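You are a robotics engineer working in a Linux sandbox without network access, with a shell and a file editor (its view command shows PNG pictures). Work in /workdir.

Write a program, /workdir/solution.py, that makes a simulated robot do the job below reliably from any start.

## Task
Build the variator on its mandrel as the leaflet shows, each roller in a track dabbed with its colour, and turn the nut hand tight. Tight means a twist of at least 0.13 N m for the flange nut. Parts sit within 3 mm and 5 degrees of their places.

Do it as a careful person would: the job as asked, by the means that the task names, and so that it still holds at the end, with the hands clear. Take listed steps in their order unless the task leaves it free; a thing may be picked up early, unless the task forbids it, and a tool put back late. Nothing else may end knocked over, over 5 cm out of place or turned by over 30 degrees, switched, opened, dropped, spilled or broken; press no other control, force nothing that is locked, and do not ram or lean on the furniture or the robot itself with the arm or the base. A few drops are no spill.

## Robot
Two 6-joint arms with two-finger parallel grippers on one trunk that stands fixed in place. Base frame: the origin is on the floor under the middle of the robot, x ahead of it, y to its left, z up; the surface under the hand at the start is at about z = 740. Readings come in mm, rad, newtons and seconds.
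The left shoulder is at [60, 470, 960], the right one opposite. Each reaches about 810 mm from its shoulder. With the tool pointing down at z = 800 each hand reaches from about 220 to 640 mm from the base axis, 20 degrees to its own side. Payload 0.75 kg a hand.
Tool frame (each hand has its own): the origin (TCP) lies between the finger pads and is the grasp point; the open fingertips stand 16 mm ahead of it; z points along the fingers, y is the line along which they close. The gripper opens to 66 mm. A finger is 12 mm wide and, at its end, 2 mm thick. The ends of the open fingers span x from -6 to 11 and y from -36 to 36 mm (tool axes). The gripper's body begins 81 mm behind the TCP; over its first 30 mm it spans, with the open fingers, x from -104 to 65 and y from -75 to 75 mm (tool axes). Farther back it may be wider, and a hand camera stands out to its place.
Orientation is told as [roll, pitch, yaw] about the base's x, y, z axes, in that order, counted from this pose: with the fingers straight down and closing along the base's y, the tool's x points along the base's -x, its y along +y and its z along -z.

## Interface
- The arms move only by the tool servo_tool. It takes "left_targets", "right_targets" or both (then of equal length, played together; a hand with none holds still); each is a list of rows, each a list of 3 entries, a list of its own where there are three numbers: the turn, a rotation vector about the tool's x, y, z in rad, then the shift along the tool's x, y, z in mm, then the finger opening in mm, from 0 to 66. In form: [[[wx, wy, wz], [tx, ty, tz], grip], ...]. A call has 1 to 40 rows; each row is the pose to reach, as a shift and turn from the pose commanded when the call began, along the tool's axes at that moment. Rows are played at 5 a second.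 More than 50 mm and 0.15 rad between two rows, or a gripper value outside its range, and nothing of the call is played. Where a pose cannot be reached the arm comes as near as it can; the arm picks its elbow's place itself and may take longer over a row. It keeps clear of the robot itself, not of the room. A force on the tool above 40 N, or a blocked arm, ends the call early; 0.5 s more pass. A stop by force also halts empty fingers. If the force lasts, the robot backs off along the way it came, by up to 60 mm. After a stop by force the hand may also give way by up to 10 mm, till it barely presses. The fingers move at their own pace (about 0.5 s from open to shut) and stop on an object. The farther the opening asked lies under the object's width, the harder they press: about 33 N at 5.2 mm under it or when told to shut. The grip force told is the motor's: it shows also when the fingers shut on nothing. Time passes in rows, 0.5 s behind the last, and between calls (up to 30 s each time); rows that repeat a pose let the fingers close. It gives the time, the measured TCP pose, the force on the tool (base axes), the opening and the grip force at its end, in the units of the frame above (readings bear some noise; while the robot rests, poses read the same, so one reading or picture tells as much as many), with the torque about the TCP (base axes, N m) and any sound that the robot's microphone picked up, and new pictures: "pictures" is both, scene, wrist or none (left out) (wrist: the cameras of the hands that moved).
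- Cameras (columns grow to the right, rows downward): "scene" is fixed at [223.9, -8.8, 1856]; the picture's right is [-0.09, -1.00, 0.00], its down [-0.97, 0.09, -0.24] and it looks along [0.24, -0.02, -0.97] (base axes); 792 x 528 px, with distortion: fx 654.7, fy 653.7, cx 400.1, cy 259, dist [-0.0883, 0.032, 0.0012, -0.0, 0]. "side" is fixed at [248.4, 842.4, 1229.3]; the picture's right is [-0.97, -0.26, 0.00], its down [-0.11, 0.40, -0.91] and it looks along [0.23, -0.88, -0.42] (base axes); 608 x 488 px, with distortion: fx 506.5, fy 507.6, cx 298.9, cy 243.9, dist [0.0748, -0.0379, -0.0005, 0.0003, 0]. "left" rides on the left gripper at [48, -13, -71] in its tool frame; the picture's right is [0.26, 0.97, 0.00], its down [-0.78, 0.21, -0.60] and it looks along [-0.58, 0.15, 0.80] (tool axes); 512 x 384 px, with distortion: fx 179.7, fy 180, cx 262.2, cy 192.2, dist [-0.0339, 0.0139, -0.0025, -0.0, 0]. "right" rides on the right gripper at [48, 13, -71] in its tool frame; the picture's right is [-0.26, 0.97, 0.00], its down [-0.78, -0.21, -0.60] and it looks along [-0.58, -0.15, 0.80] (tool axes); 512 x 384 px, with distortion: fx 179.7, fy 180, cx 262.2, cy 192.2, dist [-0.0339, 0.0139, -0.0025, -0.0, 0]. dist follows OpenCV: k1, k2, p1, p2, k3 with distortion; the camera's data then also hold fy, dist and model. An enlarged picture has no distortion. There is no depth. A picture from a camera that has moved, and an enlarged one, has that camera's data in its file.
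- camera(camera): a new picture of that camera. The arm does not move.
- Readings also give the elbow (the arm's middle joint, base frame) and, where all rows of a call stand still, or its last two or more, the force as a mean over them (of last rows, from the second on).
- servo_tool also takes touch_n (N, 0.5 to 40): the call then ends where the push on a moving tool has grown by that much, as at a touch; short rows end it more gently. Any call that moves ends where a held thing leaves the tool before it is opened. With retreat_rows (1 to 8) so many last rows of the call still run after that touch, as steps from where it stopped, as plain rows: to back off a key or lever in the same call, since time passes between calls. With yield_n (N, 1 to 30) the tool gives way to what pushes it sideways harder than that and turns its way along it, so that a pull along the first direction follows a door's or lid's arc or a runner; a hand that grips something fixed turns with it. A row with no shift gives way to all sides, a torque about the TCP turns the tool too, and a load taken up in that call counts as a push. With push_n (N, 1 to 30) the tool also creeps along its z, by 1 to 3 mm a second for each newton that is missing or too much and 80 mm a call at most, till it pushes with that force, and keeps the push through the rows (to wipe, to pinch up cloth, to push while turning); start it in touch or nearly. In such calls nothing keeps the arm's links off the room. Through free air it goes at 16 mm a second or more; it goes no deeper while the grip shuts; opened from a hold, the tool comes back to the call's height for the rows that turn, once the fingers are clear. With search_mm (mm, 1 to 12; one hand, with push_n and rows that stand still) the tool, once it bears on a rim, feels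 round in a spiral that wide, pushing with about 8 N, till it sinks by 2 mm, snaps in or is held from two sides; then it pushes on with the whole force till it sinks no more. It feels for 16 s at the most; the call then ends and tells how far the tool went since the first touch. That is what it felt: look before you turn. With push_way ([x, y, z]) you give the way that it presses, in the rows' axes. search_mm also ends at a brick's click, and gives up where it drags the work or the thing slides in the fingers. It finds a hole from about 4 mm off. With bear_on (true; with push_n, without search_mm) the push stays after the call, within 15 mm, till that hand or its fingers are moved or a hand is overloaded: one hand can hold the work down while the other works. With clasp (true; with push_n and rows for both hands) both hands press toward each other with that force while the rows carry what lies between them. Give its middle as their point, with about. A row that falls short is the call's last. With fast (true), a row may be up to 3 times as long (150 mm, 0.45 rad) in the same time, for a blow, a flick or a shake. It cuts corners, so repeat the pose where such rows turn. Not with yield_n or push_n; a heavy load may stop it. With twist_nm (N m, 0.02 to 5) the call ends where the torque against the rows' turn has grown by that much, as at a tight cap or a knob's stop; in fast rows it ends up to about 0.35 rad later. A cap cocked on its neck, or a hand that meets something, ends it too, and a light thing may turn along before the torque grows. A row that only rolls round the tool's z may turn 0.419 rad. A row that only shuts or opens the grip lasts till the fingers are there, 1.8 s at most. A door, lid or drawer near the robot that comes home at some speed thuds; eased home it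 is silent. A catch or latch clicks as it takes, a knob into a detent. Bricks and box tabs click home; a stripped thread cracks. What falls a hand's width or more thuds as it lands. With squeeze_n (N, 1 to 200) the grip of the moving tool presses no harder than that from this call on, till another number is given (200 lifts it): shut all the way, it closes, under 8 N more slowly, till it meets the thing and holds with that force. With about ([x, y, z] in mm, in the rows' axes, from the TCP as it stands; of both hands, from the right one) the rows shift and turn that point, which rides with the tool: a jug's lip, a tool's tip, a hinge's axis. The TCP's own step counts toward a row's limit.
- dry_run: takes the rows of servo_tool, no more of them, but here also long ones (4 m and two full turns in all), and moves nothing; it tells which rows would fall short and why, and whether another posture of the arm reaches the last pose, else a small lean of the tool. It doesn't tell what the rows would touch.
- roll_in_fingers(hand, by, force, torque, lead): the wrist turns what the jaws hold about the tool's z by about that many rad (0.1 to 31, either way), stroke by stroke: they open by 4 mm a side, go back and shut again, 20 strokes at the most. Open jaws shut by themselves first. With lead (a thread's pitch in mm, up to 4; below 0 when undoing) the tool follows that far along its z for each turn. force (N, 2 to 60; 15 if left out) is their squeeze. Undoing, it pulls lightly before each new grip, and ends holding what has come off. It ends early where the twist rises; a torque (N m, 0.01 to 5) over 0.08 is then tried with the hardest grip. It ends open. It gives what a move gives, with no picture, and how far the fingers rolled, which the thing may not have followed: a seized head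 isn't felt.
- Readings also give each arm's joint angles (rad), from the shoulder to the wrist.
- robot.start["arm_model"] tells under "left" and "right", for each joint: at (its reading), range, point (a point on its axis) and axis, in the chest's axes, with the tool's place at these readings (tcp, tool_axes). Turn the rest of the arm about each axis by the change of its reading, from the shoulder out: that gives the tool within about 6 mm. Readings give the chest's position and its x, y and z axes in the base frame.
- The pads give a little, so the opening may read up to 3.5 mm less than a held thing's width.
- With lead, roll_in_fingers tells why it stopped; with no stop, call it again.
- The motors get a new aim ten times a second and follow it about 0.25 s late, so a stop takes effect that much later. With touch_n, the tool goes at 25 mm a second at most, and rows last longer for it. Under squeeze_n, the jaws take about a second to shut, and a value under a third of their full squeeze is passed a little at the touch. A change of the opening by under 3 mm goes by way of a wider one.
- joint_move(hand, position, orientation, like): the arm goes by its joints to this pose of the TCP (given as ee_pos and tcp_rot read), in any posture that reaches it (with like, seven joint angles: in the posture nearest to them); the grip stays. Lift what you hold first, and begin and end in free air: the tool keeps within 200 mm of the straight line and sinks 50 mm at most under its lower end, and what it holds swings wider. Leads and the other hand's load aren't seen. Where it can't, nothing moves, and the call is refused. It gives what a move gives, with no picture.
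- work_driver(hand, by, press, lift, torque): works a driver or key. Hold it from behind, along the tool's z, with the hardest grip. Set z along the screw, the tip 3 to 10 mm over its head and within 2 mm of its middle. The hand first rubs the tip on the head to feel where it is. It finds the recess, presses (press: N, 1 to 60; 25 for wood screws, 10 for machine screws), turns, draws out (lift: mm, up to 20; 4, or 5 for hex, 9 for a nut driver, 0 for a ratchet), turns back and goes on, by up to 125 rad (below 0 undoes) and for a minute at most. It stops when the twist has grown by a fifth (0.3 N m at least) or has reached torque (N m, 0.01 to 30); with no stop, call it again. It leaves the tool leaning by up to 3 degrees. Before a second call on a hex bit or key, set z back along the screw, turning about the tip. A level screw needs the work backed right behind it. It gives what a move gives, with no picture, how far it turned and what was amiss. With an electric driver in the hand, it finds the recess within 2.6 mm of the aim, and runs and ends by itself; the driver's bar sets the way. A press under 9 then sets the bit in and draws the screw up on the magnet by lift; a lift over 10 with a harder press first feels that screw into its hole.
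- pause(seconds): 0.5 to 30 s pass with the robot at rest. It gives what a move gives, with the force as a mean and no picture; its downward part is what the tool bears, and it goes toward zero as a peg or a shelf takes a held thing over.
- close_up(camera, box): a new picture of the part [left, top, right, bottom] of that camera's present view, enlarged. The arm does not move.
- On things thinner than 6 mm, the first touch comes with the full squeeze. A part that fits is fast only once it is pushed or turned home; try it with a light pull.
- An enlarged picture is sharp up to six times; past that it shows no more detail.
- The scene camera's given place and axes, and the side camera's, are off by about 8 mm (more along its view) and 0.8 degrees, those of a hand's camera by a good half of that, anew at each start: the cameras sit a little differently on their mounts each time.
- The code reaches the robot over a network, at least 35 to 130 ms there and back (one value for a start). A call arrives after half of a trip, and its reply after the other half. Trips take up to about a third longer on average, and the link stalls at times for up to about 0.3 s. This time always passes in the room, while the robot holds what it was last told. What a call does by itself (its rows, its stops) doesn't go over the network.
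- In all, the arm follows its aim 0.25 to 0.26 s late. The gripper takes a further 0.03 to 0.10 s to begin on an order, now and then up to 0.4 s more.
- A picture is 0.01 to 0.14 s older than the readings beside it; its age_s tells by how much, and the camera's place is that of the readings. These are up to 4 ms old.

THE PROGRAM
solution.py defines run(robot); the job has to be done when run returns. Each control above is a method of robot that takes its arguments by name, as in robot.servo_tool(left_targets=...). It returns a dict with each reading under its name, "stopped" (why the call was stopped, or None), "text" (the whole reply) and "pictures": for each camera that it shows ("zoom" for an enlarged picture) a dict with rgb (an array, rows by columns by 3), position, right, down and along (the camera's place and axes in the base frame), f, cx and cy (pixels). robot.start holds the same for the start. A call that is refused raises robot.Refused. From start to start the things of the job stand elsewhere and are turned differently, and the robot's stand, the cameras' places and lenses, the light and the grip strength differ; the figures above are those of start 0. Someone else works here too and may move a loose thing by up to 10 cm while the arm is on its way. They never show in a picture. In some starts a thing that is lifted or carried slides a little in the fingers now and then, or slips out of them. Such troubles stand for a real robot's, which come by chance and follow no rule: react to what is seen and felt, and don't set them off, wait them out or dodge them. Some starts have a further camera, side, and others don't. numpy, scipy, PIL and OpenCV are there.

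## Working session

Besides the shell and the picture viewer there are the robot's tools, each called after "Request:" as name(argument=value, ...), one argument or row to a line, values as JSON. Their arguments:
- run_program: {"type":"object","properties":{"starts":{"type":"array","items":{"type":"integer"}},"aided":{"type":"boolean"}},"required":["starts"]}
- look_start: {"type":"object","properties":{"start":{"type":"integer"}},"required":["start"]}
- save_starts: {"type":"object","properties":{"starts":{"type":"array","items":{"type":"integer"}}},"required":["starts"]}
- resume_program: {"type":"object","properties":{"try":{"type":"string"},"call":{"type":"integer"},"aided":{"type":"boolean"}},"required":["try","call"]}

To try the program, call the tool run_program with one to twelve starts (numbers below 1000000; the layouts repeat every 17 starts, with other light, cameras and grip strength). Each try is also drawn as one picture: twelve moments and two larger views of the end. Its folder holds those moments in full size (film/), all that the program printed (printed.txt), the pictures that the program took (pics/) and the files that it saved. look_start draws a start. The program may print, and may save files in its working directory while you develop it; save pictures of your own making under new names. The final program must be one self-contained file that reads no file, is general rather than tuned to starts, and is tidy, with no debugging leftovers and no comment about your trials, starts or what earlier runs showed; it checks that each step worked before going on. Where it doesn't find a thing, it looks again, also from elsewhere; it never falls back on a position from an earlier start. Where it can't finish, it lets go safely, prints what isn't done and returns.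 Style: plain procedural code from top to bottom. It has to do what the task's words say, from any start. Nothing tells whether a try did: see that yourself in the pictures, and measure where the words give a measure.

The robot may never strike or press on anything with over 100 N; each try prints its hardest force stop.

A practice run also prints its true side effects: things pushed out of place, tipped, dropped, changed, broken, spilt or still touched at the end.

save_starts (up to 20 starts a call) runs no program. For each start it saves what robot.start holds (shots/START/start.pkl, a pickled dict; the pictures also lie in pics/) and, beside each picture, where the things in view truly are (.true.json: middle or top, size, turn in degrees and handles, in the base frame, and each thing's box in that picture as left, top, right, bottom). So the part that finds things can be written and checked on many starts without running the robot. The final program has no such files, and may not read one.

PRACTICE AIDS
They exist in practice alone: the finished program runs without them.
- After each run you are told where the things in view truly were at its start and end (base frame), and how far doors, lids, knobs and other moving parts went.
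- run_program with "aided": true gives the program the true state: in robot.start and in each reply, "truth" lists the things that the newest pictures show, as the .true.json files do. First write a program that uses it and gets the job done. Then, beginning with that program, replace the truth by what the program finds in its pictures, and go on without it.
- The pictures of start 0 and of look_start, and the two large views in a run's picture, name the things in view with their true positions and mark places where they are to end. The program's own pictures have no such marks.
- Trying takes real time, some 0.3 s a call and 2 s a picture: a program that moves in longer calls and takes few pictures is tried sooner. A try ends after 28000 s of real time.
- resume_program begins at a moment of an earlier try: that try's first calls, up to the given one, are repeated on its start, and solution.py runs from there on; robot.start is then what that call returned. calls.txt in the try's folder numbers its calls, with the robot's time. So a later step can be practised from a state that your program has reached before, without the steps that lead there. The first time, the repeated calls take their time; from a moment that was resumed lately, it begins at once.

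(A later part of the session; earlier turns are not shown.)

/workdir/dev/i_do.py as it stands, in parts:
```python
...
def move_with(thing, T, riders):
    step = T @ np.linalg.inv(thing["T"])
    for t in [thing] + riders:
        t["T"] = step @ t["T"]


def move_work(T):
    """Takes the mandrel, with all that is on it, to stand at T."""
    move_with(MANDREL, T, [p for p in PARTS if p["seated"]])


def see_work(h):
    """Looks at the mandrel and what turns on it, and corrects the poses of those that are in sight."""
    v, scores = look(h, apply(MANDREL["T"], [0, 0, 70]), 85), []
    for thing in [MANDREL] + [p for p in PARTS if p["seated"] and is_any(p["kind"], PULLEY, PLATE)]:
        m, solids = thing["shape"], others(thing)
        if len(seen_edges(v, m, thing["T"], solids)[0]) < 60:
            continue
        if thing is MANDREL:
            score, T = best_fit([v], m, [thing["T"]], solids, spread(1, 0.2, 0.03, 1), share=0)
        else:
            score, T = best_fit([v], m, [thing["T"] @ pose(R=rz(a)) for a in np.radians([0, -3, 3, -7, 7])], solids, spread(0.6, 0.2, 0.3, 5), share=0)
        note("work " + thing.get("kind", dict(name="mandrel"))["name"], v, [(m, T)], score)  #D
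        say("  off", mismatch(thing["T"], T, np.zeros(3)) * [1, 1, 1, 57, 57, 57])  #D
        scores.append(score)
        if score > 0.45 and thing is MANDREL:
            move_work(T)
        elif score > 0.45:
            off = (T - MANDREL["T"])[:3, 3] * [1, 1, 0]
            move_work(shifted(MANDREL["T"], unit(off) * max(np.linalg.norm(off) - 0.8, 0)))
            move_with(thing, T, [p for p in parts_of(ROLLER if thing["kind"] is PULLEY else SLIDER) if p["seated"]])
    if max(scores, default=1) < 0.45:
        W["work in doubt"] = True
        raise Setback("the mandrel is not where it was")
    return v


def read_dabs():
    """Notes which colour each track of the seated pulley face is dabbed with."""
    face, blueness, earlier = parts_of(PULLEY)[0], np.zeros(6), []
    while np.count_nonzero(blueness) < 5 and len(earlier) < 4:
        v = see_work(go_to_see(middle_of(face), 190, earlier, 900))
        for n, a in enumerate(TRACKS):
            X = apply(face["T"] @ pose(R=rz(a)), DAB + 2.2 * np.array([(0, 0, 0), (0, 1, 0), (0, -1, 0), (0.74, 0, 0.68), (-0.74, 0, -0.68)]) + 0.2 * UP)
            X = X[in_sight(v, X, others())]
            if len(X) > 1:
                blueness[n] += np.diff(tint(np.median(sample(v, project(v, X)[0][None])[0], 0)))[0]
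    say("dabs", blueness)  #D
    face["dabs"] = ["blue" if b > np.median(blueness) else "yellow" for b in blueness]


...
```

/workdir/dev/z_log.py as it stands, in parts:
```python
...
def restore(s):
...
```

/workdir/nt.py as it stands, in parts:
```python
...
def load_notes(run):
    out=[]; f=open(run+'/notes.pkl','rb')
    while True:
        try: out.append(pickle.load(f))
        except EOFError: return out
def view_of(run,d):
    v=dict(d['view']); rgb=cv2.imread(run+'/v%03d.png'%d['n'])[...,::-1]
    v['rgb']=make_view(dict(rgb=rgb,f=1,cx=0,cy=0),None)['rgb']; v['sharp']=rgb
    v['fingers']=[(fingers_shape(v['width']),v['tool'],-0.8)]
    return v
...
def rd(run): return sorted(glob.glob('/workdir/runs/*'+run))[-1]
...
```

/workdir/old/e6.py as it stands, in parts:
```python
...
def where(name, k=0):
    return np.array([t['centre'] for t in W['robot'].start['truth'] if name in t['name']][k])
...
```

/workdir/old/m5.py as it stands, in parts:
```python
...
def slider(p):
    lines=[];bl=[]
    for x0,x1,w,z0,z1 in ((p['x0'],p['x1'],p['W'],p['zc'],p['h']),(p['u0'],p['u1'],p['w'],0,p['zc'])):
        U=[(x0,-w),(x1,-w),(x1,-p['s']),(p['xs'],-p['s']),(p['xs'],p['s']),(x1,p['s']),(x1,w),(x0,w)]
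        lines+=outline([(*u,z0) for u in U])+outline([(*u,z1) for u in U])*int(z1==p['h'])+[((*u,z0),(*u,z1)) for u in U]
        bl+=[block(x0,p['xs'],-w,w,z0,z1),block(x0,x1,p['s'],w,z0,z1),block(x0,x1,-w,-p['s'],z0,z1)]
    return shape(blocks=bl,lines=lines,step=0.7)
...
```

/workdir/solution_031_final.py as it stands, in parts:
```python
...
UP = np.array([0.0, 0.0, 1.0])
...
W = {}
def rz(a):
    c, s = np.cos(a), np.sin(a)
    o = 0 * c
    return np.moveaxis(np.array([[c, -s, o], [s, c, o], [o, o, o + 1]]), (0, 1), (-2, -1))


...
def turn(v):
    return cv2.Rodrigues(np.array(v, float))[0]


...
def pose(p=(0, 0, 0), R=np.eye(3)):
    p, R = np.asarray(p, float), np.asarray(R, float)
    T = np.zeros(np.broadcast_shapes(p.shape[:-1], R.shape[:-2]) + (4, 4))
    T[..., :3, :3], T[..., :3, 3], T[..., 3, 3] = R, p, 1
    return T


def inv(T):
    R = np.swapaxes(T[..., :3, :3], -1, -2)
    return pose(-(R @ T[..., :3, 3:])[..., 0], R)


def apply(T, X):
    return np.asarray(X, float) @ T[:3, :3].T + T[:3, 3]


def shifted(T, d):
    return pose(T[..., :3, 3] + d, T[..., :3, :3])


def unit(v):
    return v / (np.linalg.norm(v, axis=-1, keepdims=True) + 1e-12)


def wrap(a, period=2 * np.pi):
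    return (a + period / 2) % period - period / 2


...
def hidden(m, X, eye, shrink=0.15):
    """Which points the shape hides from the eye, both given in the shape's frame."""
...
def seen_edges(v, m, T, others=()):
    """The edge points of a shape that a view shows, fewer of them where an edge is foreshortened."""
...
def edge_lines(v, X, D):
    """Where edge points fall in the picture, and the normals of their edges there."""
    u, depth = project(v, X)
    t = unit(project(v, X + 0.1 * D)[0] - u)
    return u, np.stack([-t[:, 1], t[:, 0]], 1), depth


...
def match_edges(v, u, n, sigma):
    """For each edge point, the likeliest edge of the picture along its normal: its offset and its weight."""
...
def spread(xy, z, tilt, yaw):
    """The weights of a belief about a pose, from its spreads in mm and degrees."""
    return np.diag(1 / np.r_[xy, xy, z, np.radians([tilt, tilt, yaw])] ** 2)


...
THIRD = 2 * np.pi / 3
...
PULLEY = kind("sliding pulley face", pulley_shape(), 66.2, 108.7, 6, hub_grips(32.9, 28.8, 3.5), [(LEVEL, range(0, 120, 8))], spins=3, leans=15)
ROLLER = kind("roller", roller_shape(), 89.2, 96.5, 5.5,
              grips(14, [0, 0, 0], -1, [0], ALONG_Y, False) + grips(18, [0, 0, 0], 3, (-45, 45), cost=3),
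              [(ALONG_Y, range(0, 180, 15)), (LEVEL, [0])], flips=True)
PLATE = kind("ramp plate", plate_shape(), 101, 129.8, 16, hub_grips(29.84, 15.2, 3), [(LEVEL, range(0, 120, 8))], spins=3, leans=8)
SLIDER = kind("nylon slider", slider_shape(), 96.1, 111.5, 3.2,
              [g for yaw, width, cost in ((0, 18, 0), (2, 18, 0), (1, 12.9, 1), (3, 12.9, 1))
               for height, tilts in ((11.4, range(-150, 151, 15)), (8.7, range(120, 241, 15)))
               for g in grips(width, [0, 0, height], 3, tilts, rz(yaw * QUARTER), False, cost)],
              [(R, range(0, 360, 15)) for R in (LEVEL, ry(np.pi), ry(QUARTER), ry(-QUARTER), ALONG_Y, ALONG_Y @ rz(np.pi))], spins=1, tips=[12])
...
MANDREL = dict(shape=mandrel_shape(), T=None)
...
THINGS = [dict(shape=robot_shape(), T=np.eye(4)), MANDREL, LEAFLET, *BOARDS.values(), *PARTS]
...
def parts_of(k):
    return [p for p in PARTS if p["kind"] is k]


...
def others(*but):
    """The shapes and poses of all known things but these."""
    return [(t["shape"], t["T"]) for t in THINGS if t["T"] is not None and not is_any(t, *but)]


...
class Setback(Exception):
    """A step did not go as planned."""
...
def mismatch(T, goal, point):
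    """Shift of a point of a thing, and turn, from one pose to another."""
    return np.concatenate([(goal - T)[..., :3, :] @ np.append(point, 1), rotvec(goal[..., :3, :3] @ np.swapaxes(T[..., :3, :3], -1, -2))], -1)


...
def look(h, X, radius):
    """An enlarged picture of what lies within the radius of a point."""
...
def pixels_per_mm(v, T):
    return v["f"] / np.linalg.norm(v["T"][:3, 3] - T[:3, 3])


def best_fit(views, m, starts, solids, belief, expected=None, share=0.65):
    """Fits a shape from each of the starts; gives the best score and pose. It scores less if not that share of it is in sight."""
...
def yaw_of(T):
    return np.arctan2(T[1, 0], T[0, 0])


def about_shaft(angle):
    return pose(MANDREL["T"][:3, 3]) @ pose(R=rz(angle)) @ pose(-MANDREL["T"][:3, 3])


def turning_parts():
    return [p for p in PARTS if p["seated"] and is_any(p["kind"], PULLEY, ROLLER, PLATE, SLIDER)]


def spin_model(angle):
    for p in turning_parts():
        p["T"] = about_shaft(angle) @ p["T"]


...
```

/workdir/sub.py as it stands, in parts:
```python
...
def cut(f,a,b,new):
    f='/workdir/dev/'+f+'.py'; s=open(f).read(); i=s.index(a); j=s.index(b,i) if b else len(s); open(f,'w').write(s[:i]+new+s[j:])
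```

```bash
cd /workdir; cat sub.py; python3 - <<'EOF'
from sub import sub,cut
import re
s=open('dev/i_do.py').read()
a=s.index('def see_work(h):'); b=s.index('def read_dabs():')
new='''def correct(v, thing, belief):
    """Fits the mandrel, the pulley face or the plate anew, and moves along what it carries; gives the score, or none if it is hidden."""
    m, solids = thing["shape"], others(thing)
    if len(seen_edges(v, m, thing["T"], solids)[0]) < 60:
        return []
    score, T = best_fit([v], m, [thing["T"]], solids, belief, share=0)
    note("work " + thing.get("kind", dict(name="mandrel"))["name"], v, [(m, T)], score)  #D
    say("  off", mismatch(thing["T"], T, np.zeros(3)) * [1, 1, 1, 57, 57, 57])  #D
    if score > 0.45 and thing is MANDREL:
        move_work(T)
    elif score > 0.45:
        off = (T - MANDREL["T"])[:3, 3] * [1, 1, 0]
        move_work(shifted(MANDREL["T"], unit(off) * max(np.linalg.norm(off) - 0.8, 0)))
        move_with(thing, T, riders_of(thing))
    return [score]


def riders_of(part):
    return [p for p in parts_of(ROLLER if part["kind"] is PULLEY else SLIDER) if p["seated"]]


def turn_evidence(v, part, angles):
    """For each further turn of the pulley, how much the edges of a part on it speak for that turn."""
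    m, turning = part["shape"], [p for p in turning_parts() if p is not part]
    telling = np.linalg.norm(np.cross(unit(np.cross(UP, apply(inv(MANDREL["T"]) @ part["T"], m["X"]))), m["D"] @ part["T"][:3, :3].T @ MANDREL["T"][:3, :3]), axis=1) > 0.4
    m, still = dict(m, X=m["X"][telling], D=m["D"][telling], sides=m["sides"][:0]), others(part, *turning)
    evidence = np.zeros(len(angles))
    for n, S in enumerate(about_shaft(angles)):
        T = S @ part["T"]
        X, D = seen_edges(v, m, T, still + [(p["shape"], S @ p["T"]) for p in turning])
        if len(X):
            u, normals, _ = edge_lines(v, apply(T, X), D @ T[:3, :3].T)
            evidence[n] = m["step"] * (match_edges(v, u, normals, 0.7 * pixels_per_mm(v, T))[1] - 0.3).sum()
    return evidence


def see_turn(v):
    """Finds how far the pulley face and the plate have turned on the shaft. The plate has some play on the ribs, less so with a slider."""
    face, plate, angles = parts_of(PULLEY)[0], parts_of(PLATE)[0], np.radians(np.arange(-60, 60, 1.5))
    merit = turn_evidence(v, face, angles) - 6 * np.abs(angles)
    if not plate["seated"]:
        W["scan"] = merit, None  #D
        return spin_model(angles[merit.argmax()])
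    first = merit  #D
    slack = wrap(yaw_of(plate["T"]) - yaw_of(face["T"]) + angles - angles[:, None], THIRD)
    merit = merit[:, None] + sum(turn_evidence(v, p, angles) for p in [plate] + riders_of(plate)) - 6 * np.abs(angles)
    W["scan"] = first, merit[0] - first[0]  #D
    merit -= 300 * np.maximum(np.abs(slack) - (0.03 if riders_of(plate) else 0.095), 0)
    for part, k in zip((face, plate), np.unravel_index(merit.argmax(), merit.shape)):
        move_with(part, about_shaft(angles[k]) @ part["T"], riders_of(part))


def see_work(h):
    """Looks at the mandrel and what turns on it, and corrects the poses of those that are in sight."""
    v = look(h, apply(MANDREL["T"], [0, 0, 70]), 85)
    scores = correct(v, MANDREL, spread(1, 0.2, 0.03, 1))
    wheels = [p for p in parts_of(PULLEY) + parts_of(PLATE) if p["seated"]]
    if wheels:
        see_turn(v)
    for part in wheels:
        scores += correct(v, part, spread(0.6, 0.2, 0.3, 1))
    if max(scores, default=1) < 0.45:
        W["work in doubt"] = True
        raise Setback("the mandrel is not where it was")
    return v


'''
open('dev/i_do.py','w').write(s[:a]+new+s[b:])
EOF
cat > t6.py <<'EOF'
"""t6.py RUN[,RUN] [all]: see_work anew on the logged views"""
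from nt import *
class R: t=0; calls=0
def note(*a,**k): pass
def say(*a): pass
g=see_work.__globals__; g['note']=note; g['say']=say
for r in sys.argv[1].split(','):
    run=rd(r); cks=sorted(glob.glob(run+'/ck*.pkl')); done=set(); last=None
    for d in load_notes(run):
        if not d['tag'].startswith('work ') or d['n'] in done: continue
        done.add(d['n'])
        restore(pickle.load(open([c for c in cks if int(c[-8:-4])<d['call']][-1],'rb')))
        for t,T in zip(THINGS,d['things']): t['T']=T
        face,plate=parts_of(PULLEY)[0],parts_of(PLATE)[0]
        if not face['seated']: continue
        v=view_of(run,d); g['look']=lambda *a: v
        y0=[np.degrees(yaw_of(p['T'])) for p in (face,plate)]
        t=time.process_time()
        try: see_work('left'); msg=''
        except Setback as e: msg=str(e)
        t=time.process_time()-t
        y=[np.degrees(yaw_of(p['T'])) for p in (face,plate)]
        A=np.arange(-60,60,1.5)
        def top(e):
            if e is None: return ''
            k=e.argmax(); k2=np.where(np.abs(wrap(A-A[k],120))>7,e,-1e9).argmax()
            return '%5.1f:%5.1f %5.1f:%5.1f'%(A[k],e[k],A[k2],e[k2])
        ns=sum(p['seated'] for p in parts_of(SLIDER)); nr=sum(p['seated'] for p in parts_of(ROLLER))
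        ch=abs(wrap(y[0]-y0[0],360))>2 or (plate['seated'] and abs(wrap(y[1]-y0[1],360))>2)
        if len(sys.argv)>2 or ch:
          print(r[-3:],d['call'],d['n'],'r%d s%d'%(nr,ns),'face %6.1f (%5.1f)'%(y[0]%120,y[0]-y0[0]),'rel %5.1f (%5.1f)'%(wrap(y[1]-y[0],120),y[1]-y0[1]) if plate['seated'] else '','|',top(W['scan'][0]),'|',top(W['scan'][1]),'t%.1f'%t,msg)
EOF
python3 t6.py start103 all
```

```text
def sub(f,a,b,n=1):
    f='/workdir/dev/'+f+'.py' if '.' not in f else f
    s=open(f).read(); assert s.count(a)>=1,(f,a); assert n!=1 or s.count(a)==1,('many',f,a); open(f,'w').write(s.replace(a,b))

def cut(f,a,b,new):
    f='/workdir/dev/'+f+'.py'; s=open(f).read(); i=s.index(a); j=s.index(b,i) if b else len(s); open(f,'w').write(s[:i]+new+s[j:])
103 244 95 r0 s0 face   46.6 (  0.0)  |   0.0:223.4 -60.0:190.6 |  t0.4 
103 278 102 r0 s0 face  106.6 (-60.0)  | -60.0:212.2   0.0:157.2 |  t0.4 
103 289 103 r0 s0 face  102.5 ( 56.0)  |  55.5:269.5  -4.5:171.9 |  t0.4 
103 320 112 r1 s0 face   42.7 (  0.2)  |   0.0:332.6 -60.0:258.8 |  t0.5 
103 334 113 r1 s0 face  106.0 (-56.7)  | -57.0:365.0   3.0:168.2 |  t0.5 
103 338 115 r1 s0 face  105.8 (-60.2)  | -60.0:233.5   0.0:183.9 |  t0.4 
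103 341 117 r2 s0 face  105.7 (-60.1)  | -60.0:160.6   0.0: 95.7 |  t0.4 
103 352 118 r2 s0 face   55.8 (-60.3)  | -60.0: 80.9   0.0: 60.9 |  t0.4 
103 383 125 r2 s0 face   55.9 (-60.0)  | -60.0:107.3   0.0: 81.9 |  t0.4 
103 403 126 r2 s0 face   55.9 ( 60.2)  |  58.5:105.5  -1.5: 64.4 |  t0.5 
103 406 128 r3 s0 face  115.8 ( -0.1)  |   0.0:155.0 -60.0:138.4 |  t0.4 
103 428 129 r3 s0 face   78.6 (-37.2)  | -37.5:229.9  22.5:163.0 |  t0.4 
103 439 130 r3 s0 face   29.7 (327.2)  | -33.0:142.4  27.0: 43.5 |  t0.4 
103 470 137 r3 s0 face   29.7 (327.4)  | -33.0:164.0  27.0: 74.2 |  t0.4 
103 489 139 r3 s0 face   31.1 (-22.5)  | -22.5: 57.3  39.0: 47.0 |  t0.4 
103 508 141 r3 s0 face   31.1 (-22.5)  | -22.5: 57.7  37.5: 39.7 |  t0.4 
103 511 143 r3 s0 face   31.1 (-20.0)  | -19.5:172.1  39.0: 89.7 |  t0.4 
103 533 145 r3 s0 face   25.6 (-23.1)  | -22.5:114.7  36.0: 64.2 |  t0.4 
103 546 147 r3 s0 face   23.8 (-31.9)  | -31.5: 74.0  27.0: 32.8 |  t0.3 
103 549 149 r3 s0 face   23.6 (-35.1)  | -34.5:122.2  25.5: 82.0 |  t0.4 
103 562 151 r3 s0 face   23.8 (-26.2)  | -25.5:107.2  33.0: 65.4 |  t0.4 
103 578 153 r3 s0 face   25.3 (-31.8)  | -31.5:110.8  27.0: 62.6 |  t0.4 
103 597 155 r3 s0 face   28.8 (324.4)  | -36.0: 64.1  24.0: 55.5 |  t0.4 
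103 600 157 r3 s0 face   88.4 ( 18.1)  |  18.0:114.6 -43.5:110.0 |  t0.4 
103 610 159 r3 s0 face   30.3 (326.4)  | -33.0: 91.3  27.0: 60.2 |  t0.4 
103 613 161 r3 s0 face   32.8 (-23.2)  | -24.0:138.7  36.0: 87.8 |  t0.4 
103 629 163 r3 s0 face   31.0 (-24.5)  | -24.0:109.6  34.5: 60.7 |  t0.3 
103 645 165 r3 s0 face   32.0 (328.8)  | -31.5:111.1  28.5: 74.3 |  t0.4 
103 648 167 r3 s0 face   31.8 (323.1)  | -36.0:126.8  24.0: 78.5 |  t0.4 
103 655 169 r3 s0 face   32.6 (331.2)  | -28.5: 81.0  31.5: 50.7 |  t0.4 
103 677 171 r3 s0 face   34.1 (325.5)  | -34.5:110.8  25.5: 68.5 |  t0.4 
103 699 173 r3 s0 face   34.0 (317.3)  | -43.5:102.9  16.5: 53.9 |  t0.4 
103 702 175 r3 s0 face   34.2 (314.4)  | -45.0:129.9  15.0:117.5 |  t0.4 
103 705 177 r3 s0 face   34.2 (304.3)  | -55.5:128.7   4.5:119.9 |  t0.4 
103 728 178 r3 s0 face   33.4 (299.2)  | -60.0:138.3  -1.5:123.6 |  t0.4 
103 762 187 r4 s0 face   33.5 (300.2)  | -60.0:335.0   0.0:237.5 |  t0.5 
103 773 188 r4 s0 face   97.5 (  3.9)  |   3.0:210.6 -57.0:205.8 |  t0.5 
103 776 190 r5 s0 face   37.1 ( 59.6)  |  58.5: 21.8   0.0:  0.5 |  t0.4 
103 798 191 r5 s0 face   62.7 (-34.4)  | -33.0: 48.3  24.0: -5.9 |  t0.4 
103 821 192 r5 s0 face   24.9 (-35.8)  | -36.0: 62.1  24.0: -7.5 |  t0.4 
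103 863 200 r5 s0 face   24.7 (-35.6)  | -36.0:136.5  24.0: 37.2 |  t0.4 
103 866 202 r5 s0 face   24.9 (-26.9)  | -27.0:102.5  33.0: 63.6 |  t0.4 
103 876 204 r5 s0 face   19.7 (-29.1)  | -28.5: 66.4  33.0: 26.1 |  t0.4 
103 879 206 r5 s0 face   20.5 (-21.7)  | -21.0: 57.2  37.5: 54.8 |  t0.4 
103 892 208 r5 s0 face   14.6 (-29.8)  | -30.0: 81.0  30.0: 40.8 |  t0.3 
103 908 210 r5 s0 face   10.0 (-29.7)  | -30.0:122.8  30.0: 59.8 |  t0.4 
103 930 212 r5 s0 face    6.2 (-27.0)  | -27.0:101.6  33.0: 67.9 |  t0.4 
103 933 214 r5 s0 face    6.3 (-23.9)  | -24.0:111.1  36.0: 88.5 |  t0.4 
103 955 216 r5 s0 face  111.4 (-32.2)  | -33.0: 76.7  28.5: 41.0 |  t0.3 
103 958 218 r5 s0 face  112.5 (-24.4)  | -24.0: 87.7  36.0: 82.5 |  t0.3 
103 989 220 r5 s0 face  107.9 (-24.5)  | -24.0: 61.5  34.5: 25.1 |  t0.4 
103 997 221 r5 s0 face   38.3 (-24.0)  | -25.5: 41.0  34.5:  6.7 |  t0.4 
103 1008 225 r5 s0 face   38.4 (-24.0)  | -25.5: 61.6  36.0: 32.0 |  t0.4 
103 1031 227 r5 s0 face   32.6 (-29.2)  | -30.0: 69.6  30.0: 35.3 |  t0.3 
103 1047 229 r5 s0 face   32.9 (-36.9)  | -37.5: 54.2  22.5: 33.4 |  t0.3 
103 1050 231 r5 s0 face   32.4 (-44.8)  | -43.5: 88.6  15.0: 79.6 |  t0.4 
103 1069 233 r5 s0 face   37.6 (-36.4)  | -37.5: 59.0  22.5: 32.6 |  t0.3 
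103 1082 235 r5 s0 face   40.5 (-30.4)  | -31.5: 68.3  30.0: 39.5 |  t0.4 
103 1092 237 r5 s0 face   42.4 (-34.7)  | -34.5:102.0  25.5: 38.0 |  t0.4 
103 1114 239 r5 s0 face   42.6 (-26.9)  | -27.0: 64.3  33.0: 57.8 |  t0.4 
103 1117 241 r5 s0 face   42.6 (-18.0)  | -18.0:104.2  42.0: 72.9 |  t0.4 
103 1139 243 r5 s0 face   45.0 ( -8.2)  |  -9.0: 59.1  54.0: 15.0 |  t0.4 
103 1142 245 r5 s0 face   45.6 (  0.4)  |   0.0:103.2 -58.5: 50.5 |  t0.3 
103 1164 247 r5 s0 face   43.0 ( -2.6)  |  -3.0: 84.9  58.5: 17.5 |  t0.3 
103 1186 249 r5 s0 face   42.1 ( -0.9)  |  -1.5: 90.8 -60.0: 34.7 |  t0.3 
103 1208 251 r5 s0 face   39.7 ( -2.4)  |  -3.0: 93.3  58.5: 57.5 |  t0.3 
103 1230 253 r5 s0 face   38.8 ( -1.0)  |  -1.5: 88.3  58.5: 35.2 |  t0.3 
103 1252 255 r5 s0 face   40.2 (  1.4)  |   1.5: 99.9  58.5: 31.8 |  t0.4 
103 1274 257 r5 s0 face   39.1 ( -1.1)  |  -1.5: 78.6  57.0: 25.7 |  t0.3 
103 1296 259 r5 s0 face   39.9 (  0.8)  |   1.5: 75.7 -58.5: 41.3 |  t0.4 
103 1336 264 r5 s0 face   39.4 ( -0.5)  |   0.0:124.5 -60.0: 48.5 |  t0.4 
103 1358 266 r5 s0 face   37.5 ( -1.9)  |  -1.5: 85.9  58.5: 29.7 |  t0.4 
103 1380 268 r5 s0 face   35.7 ( -1.7)  |  -1.5: 96.8  58.5: 45.7 |  t0.4 
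103 1402 270 r5 s0 face   34.0 ( -1.6)  |  -1.5: 90.5  58.5: 52.3 |  t0.3 
103 1424 272 r5 s0 face   40.1 (  6.1)  |   6.0: 58.5 -52.5: 18.0 |  t0.4 
103 1446 274 r5 s0 face   40.9 (  0.7)  |   0.0: 92.7 -58.5: 20.0 |  t0.3 
103 1468 276 r5 s0 face   36.7 ( -4.3)  |  -4.5: 98.6  57.0: 43.5 |  t0.3 
103 1490 278 r5 s0 face   33.9 ( -3.0)  |  -3.0: 98.5  58.5: 43.4 |  t0.3 
```

```bash
cd /workdir; python3 - <<'EOF'
from sub import sub,cut
cut('i_do','def turn_evidence(','def see_work(h):','''def turn_evidence(v, wheel, angles):
    """For each further turn of the pulley face or the plate, how much the edges that would move speak for it."""
    m, turning = wheel["shape"], [p for p in turning_parts() if p is not wheel]
    telling = np.linalg.norm(np.cross(unit(np.cross(UP, m["X"])), m["D"]), axis=1) > 0.4
    shown = [(dict(m, X=m["X"][telling], D=m["D"][telling], sides=m["sides"][:0]), wheel)]
    shown += [(p["shape"], p) for p in riders_of(wheel) if p["kind"] is SLIDER]
    evidence, still = np.zeros(len(angles)), others(wheel, *turning)
    for n, S in enumerate(wheel["T"] @ pose(R=rz(angles)) @ inv(wheel["T"])):
        for m, part in shown:
            T = S @ part["T"]
            X, D = seen_edges(v, m, T, still + [(p["shape"], S @ p["T"]) for p in turning_parts() if p is not part])
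            if len(X):
                u, normals, _ = edge_lines(v, apply(T, X), D @ T[:3, :3].T)
                evidence[n] += m["step"] * (match_edges(v, u, normals, 0.7 * pixels_per_mm(v, T))[1] - 0.3).sum()
    return evidence - 10 * np.abs(angles)


def see_turn(v):
    """Finds how far the pulley face and the plate have turned on the shaft. The plate has some play on the ribs, less with a slider."""
    face, plate, angles = parts_of(PULLEY)[0], parts_of(PLATE)[0], np.radians(np.arange(-60, 60, 1.5))
    merit = turn_evidence(v, face, angles)
    W["scan"] = merit, turn_evidence(v, plate, angles) if plate["seated"] else None  #D
    if plate["seated"]:
        slack = wrap(yaw_of(plate["T"]) - yaw_of(face["T"]) + angles - angles[:, None], THIRD)
        merit = merit[:, None] + turn_evidence(v, plate, angles) - 300 * np.maximum(np.abs(slack) - (0.03 if riders_of(plate) else 0.095), 0)
    for wheel, k in zip((face, plate), np.unravel_index(merit.argmax(), merit.shape)):
        move_with(wheel, wheel["T"] @ pose(R=rz(angles[k])), riders_of(wheel))


''')
EOF
python3 t6.py start103 all | cut -c1-90 | head -52
```

```text
103 244 95 r0 s0 face  106.6 (-60.0)  | -60.0:272.9   0.0:223.4 |  t0.4 
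103 278 102 r0 s0 face  106.6 (-60.0)  | -60.0:240.4   0.0:157.2 |  t0.4 
103 289 103 r0 s0 face  102.6 ( 56.0)  |  55.5:259.6  -4.5:173.5 |  t0.5 
103 320 112 r1 s0 face  102.8 (-59.8)  | -60.0:370.4   0.0:332.6 |  t0.5 
103 334 113 r1 s0 face  106.0 (-56.7)  | -57.0:193.4   3.0:172.0 |  t0.4 
103 338 115 r1 s0 face  105.8 (-60.2)  | -60.0:267.4   0.0:183.9 |  t0.4 
103 341 117 r2 s0 face  105.7 (-60.1)  | -60.0:148.3   0.0: 95.7 |  t0.4 
103 352 118 r2 s0 face   55.8 (-60.3)  | -60.0:101.6   0.0: 60.9 |  t0.4 
103 383 125 r2 s0 face   55.9 (-60.0)  | -60.0:153.5   0.0: 81.9 |  t0.4 
103 403 126 r2 s0 face   55.9 ( 60.2)  |  58.5: 99.4  -1.5: 65.0 |  t0.4 
103 406 128 r3 s0 face   55.8 (-60.1)  | -60.0:195.5   0.0:155.0 |  t0.4 
103 428 129 r3 s0 face   78.6 (-37.2)  | -37.5:235.2  22.5:173.3 |  t0.3 
103 439 130 r3 s0 face   29.7 (327.2)  | -33.0:108.4  27.0: 57.7 |  t0.3 
103 470 137 r3 s0 face   29.7 (327.4)  | -33.0:156.5  27.0: 83.8 |  t0.3 
103 489 139 r3 s0 face   32.3 (-21.4)  | -21.0: 49.7  39.0: 38.8 |  t0.3 
103 508 141 r3 s0 face   31.1 (-22.5)  | -22.5: 54.1  37.5: 35.6 |  t0.3 
103 511 143 r3 s0 face   31.0 (-20.0)  | -19.5:166.0  40.5:122.4 |  t0.3 
103 533 145 r3 s0 face   25.6 (-23.1)  | -22.5:123.0  37.5: 77.1 |  t0.3 
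103 546 147 r3 s0 face   23.8 (-31.9)  | -31.5: 52.1  27.0: 22.8 |  t0.3 
103 549 149 r3 s0 face   23.6 (-35.1)  | -34.5:149.9  25.5:102.6 |  t0.3 
103 562 151 r3 s0 face   23.8 (-26.3)  | -27.0:105.5  34.5: 67.3 |  t0.3 
103 578 153 r3 s0 face   25.3 (-31.8)  | -31.5:131.0  28.5: 82.4 |  t0.3 
103 597 155 r3 s0 face   28.8 (324.4)  | -36.0: 84.0  25.5: 49.3 |  t0.3 
103 600 157 r3 s0 face   28.2 (317.9)  | -42.0:180.6  18.0:106.8 |  t0.4 
103 610 159 r3 s0 face   30.3 (326.4)  | -33.0:123.0  27.0: 65.7 |  t0.3 
103 613 161 r3 s0 face   32.8 (-23.1)  | -22.5:149.0  37.5:107.4 |  t0.3 
103 629 163 r3 s0 face   31.0 (-24.5)  | -24.0:100.1  36.0: 59.1 |  t0.3 
103 645 165 r3 s0 face   32.0 (328.8)  | -31.5:140.0  28.5: 83.6 |  t0.3 
103 648 167 r3 s0 face   31.8 (323.1)  | -36.0:149.7  24.0:100.7 |  t0.3 
103 655 169 r3 s0 face   32.6 (331.2)  | -28.5:109.4  31.5: 62.7 |  t0.3 
103 677 171 r3 s0 face   34.1 (325.6)  | -34.5:142.3  25.5: 82.0 |  t0.3 
103 699 173 r3 s0 face   34.0 (317.3)  | -43.5:108.1  16.5: 56.7 |  t0.4 
103 702 175 r3 s0 face   34.2 (314.4)  | -45.0:179.4  15.0:131.1 |  t0.4 
103 705 177 r3 s0 face   34.2 (304.3)  | -55.5:210.6   4.5:124.5 |  t0.4 
103 728 178 r3 s0 face   33.3 ( 59.1)  |  58.5:182.8  -1.5:122.2 |  t0.4 
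103 762 187 r4 s0 face   33.5 (300.3)  | -60.0:278.8   0.0:237.5 |  t0.5 
103 773 188 r4 s0 face   37.5 (303.9)  | -57.0:260.8   3.0:210.7 |  t0.5 
103 776 190 r5 s0 face   37.1 (299.6)  | -60.0: 40.5   0.0:  0.5 |  t0.4 
103 798 191 r5 s0 face   62.7 (-34.5)  | -33.0: 36.4  24.0: -1.7 |  t0.4 
103 821 192 r5 s0 face   24.9 (-35.8)  | -36.0: 45.5  24.0:  5.1 |  t0.4 
103 863 200 r5 s0 face   24.7 (-35.6)  | -36.0:125.3  24.0: 51.2 |  t0.4 
103 866 202 r5 s0 face   24.9 (-26.9)  | -27.0:128.8  33.0: 80.4 |  t0.4 
103 876 204 r5 s0 face   19.8 (-29.1)  | -28.5: 54.1  30.0: 28.5 |  t0.3 
103 879 206 r5 s0 face   20.5 (-21.7)  | -21.0: 61.2  37.5: 39.6 |  t0.3 
103 892 208 r5 s0 face   14.6 (-29.8)  | -30.0: 79.6  30.0: 28.6 |  t0.3 
103 908 210 r5 s0 face   10.0 (-29.7)  | -30.0:115.3  30.0: 65.1 |  t0.3 
103 930 212 r5 s0 face    6.2 (-27.0)  | -27.0:112.0  33.0: 63.3 |  t0.3 
103 933 214 r5 s0 face    6.3 (-23.9)  | -24.0:121.4  36.0: 71.7 |  t0.3 
103 955 216 r5 s0 face  111.4 (-32.2)  | -33.0: 68.7  28.5: 28.6 |  t0.3 
103 958 218 r5 s0 face  112.5 (-24.4)  | -24.0:104.1  36.0: 63.9 |  t0.3 
103 989 220 r5 s0 face  107.8 (-24.5)  | -24.0: 60.7  34.5: 26.2 |  t0.3 
103 997 221 r5 s0 face   38.3 (-24.0)  | -25.5: 42.1  34.5: 17.1 |  t0.4 
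```

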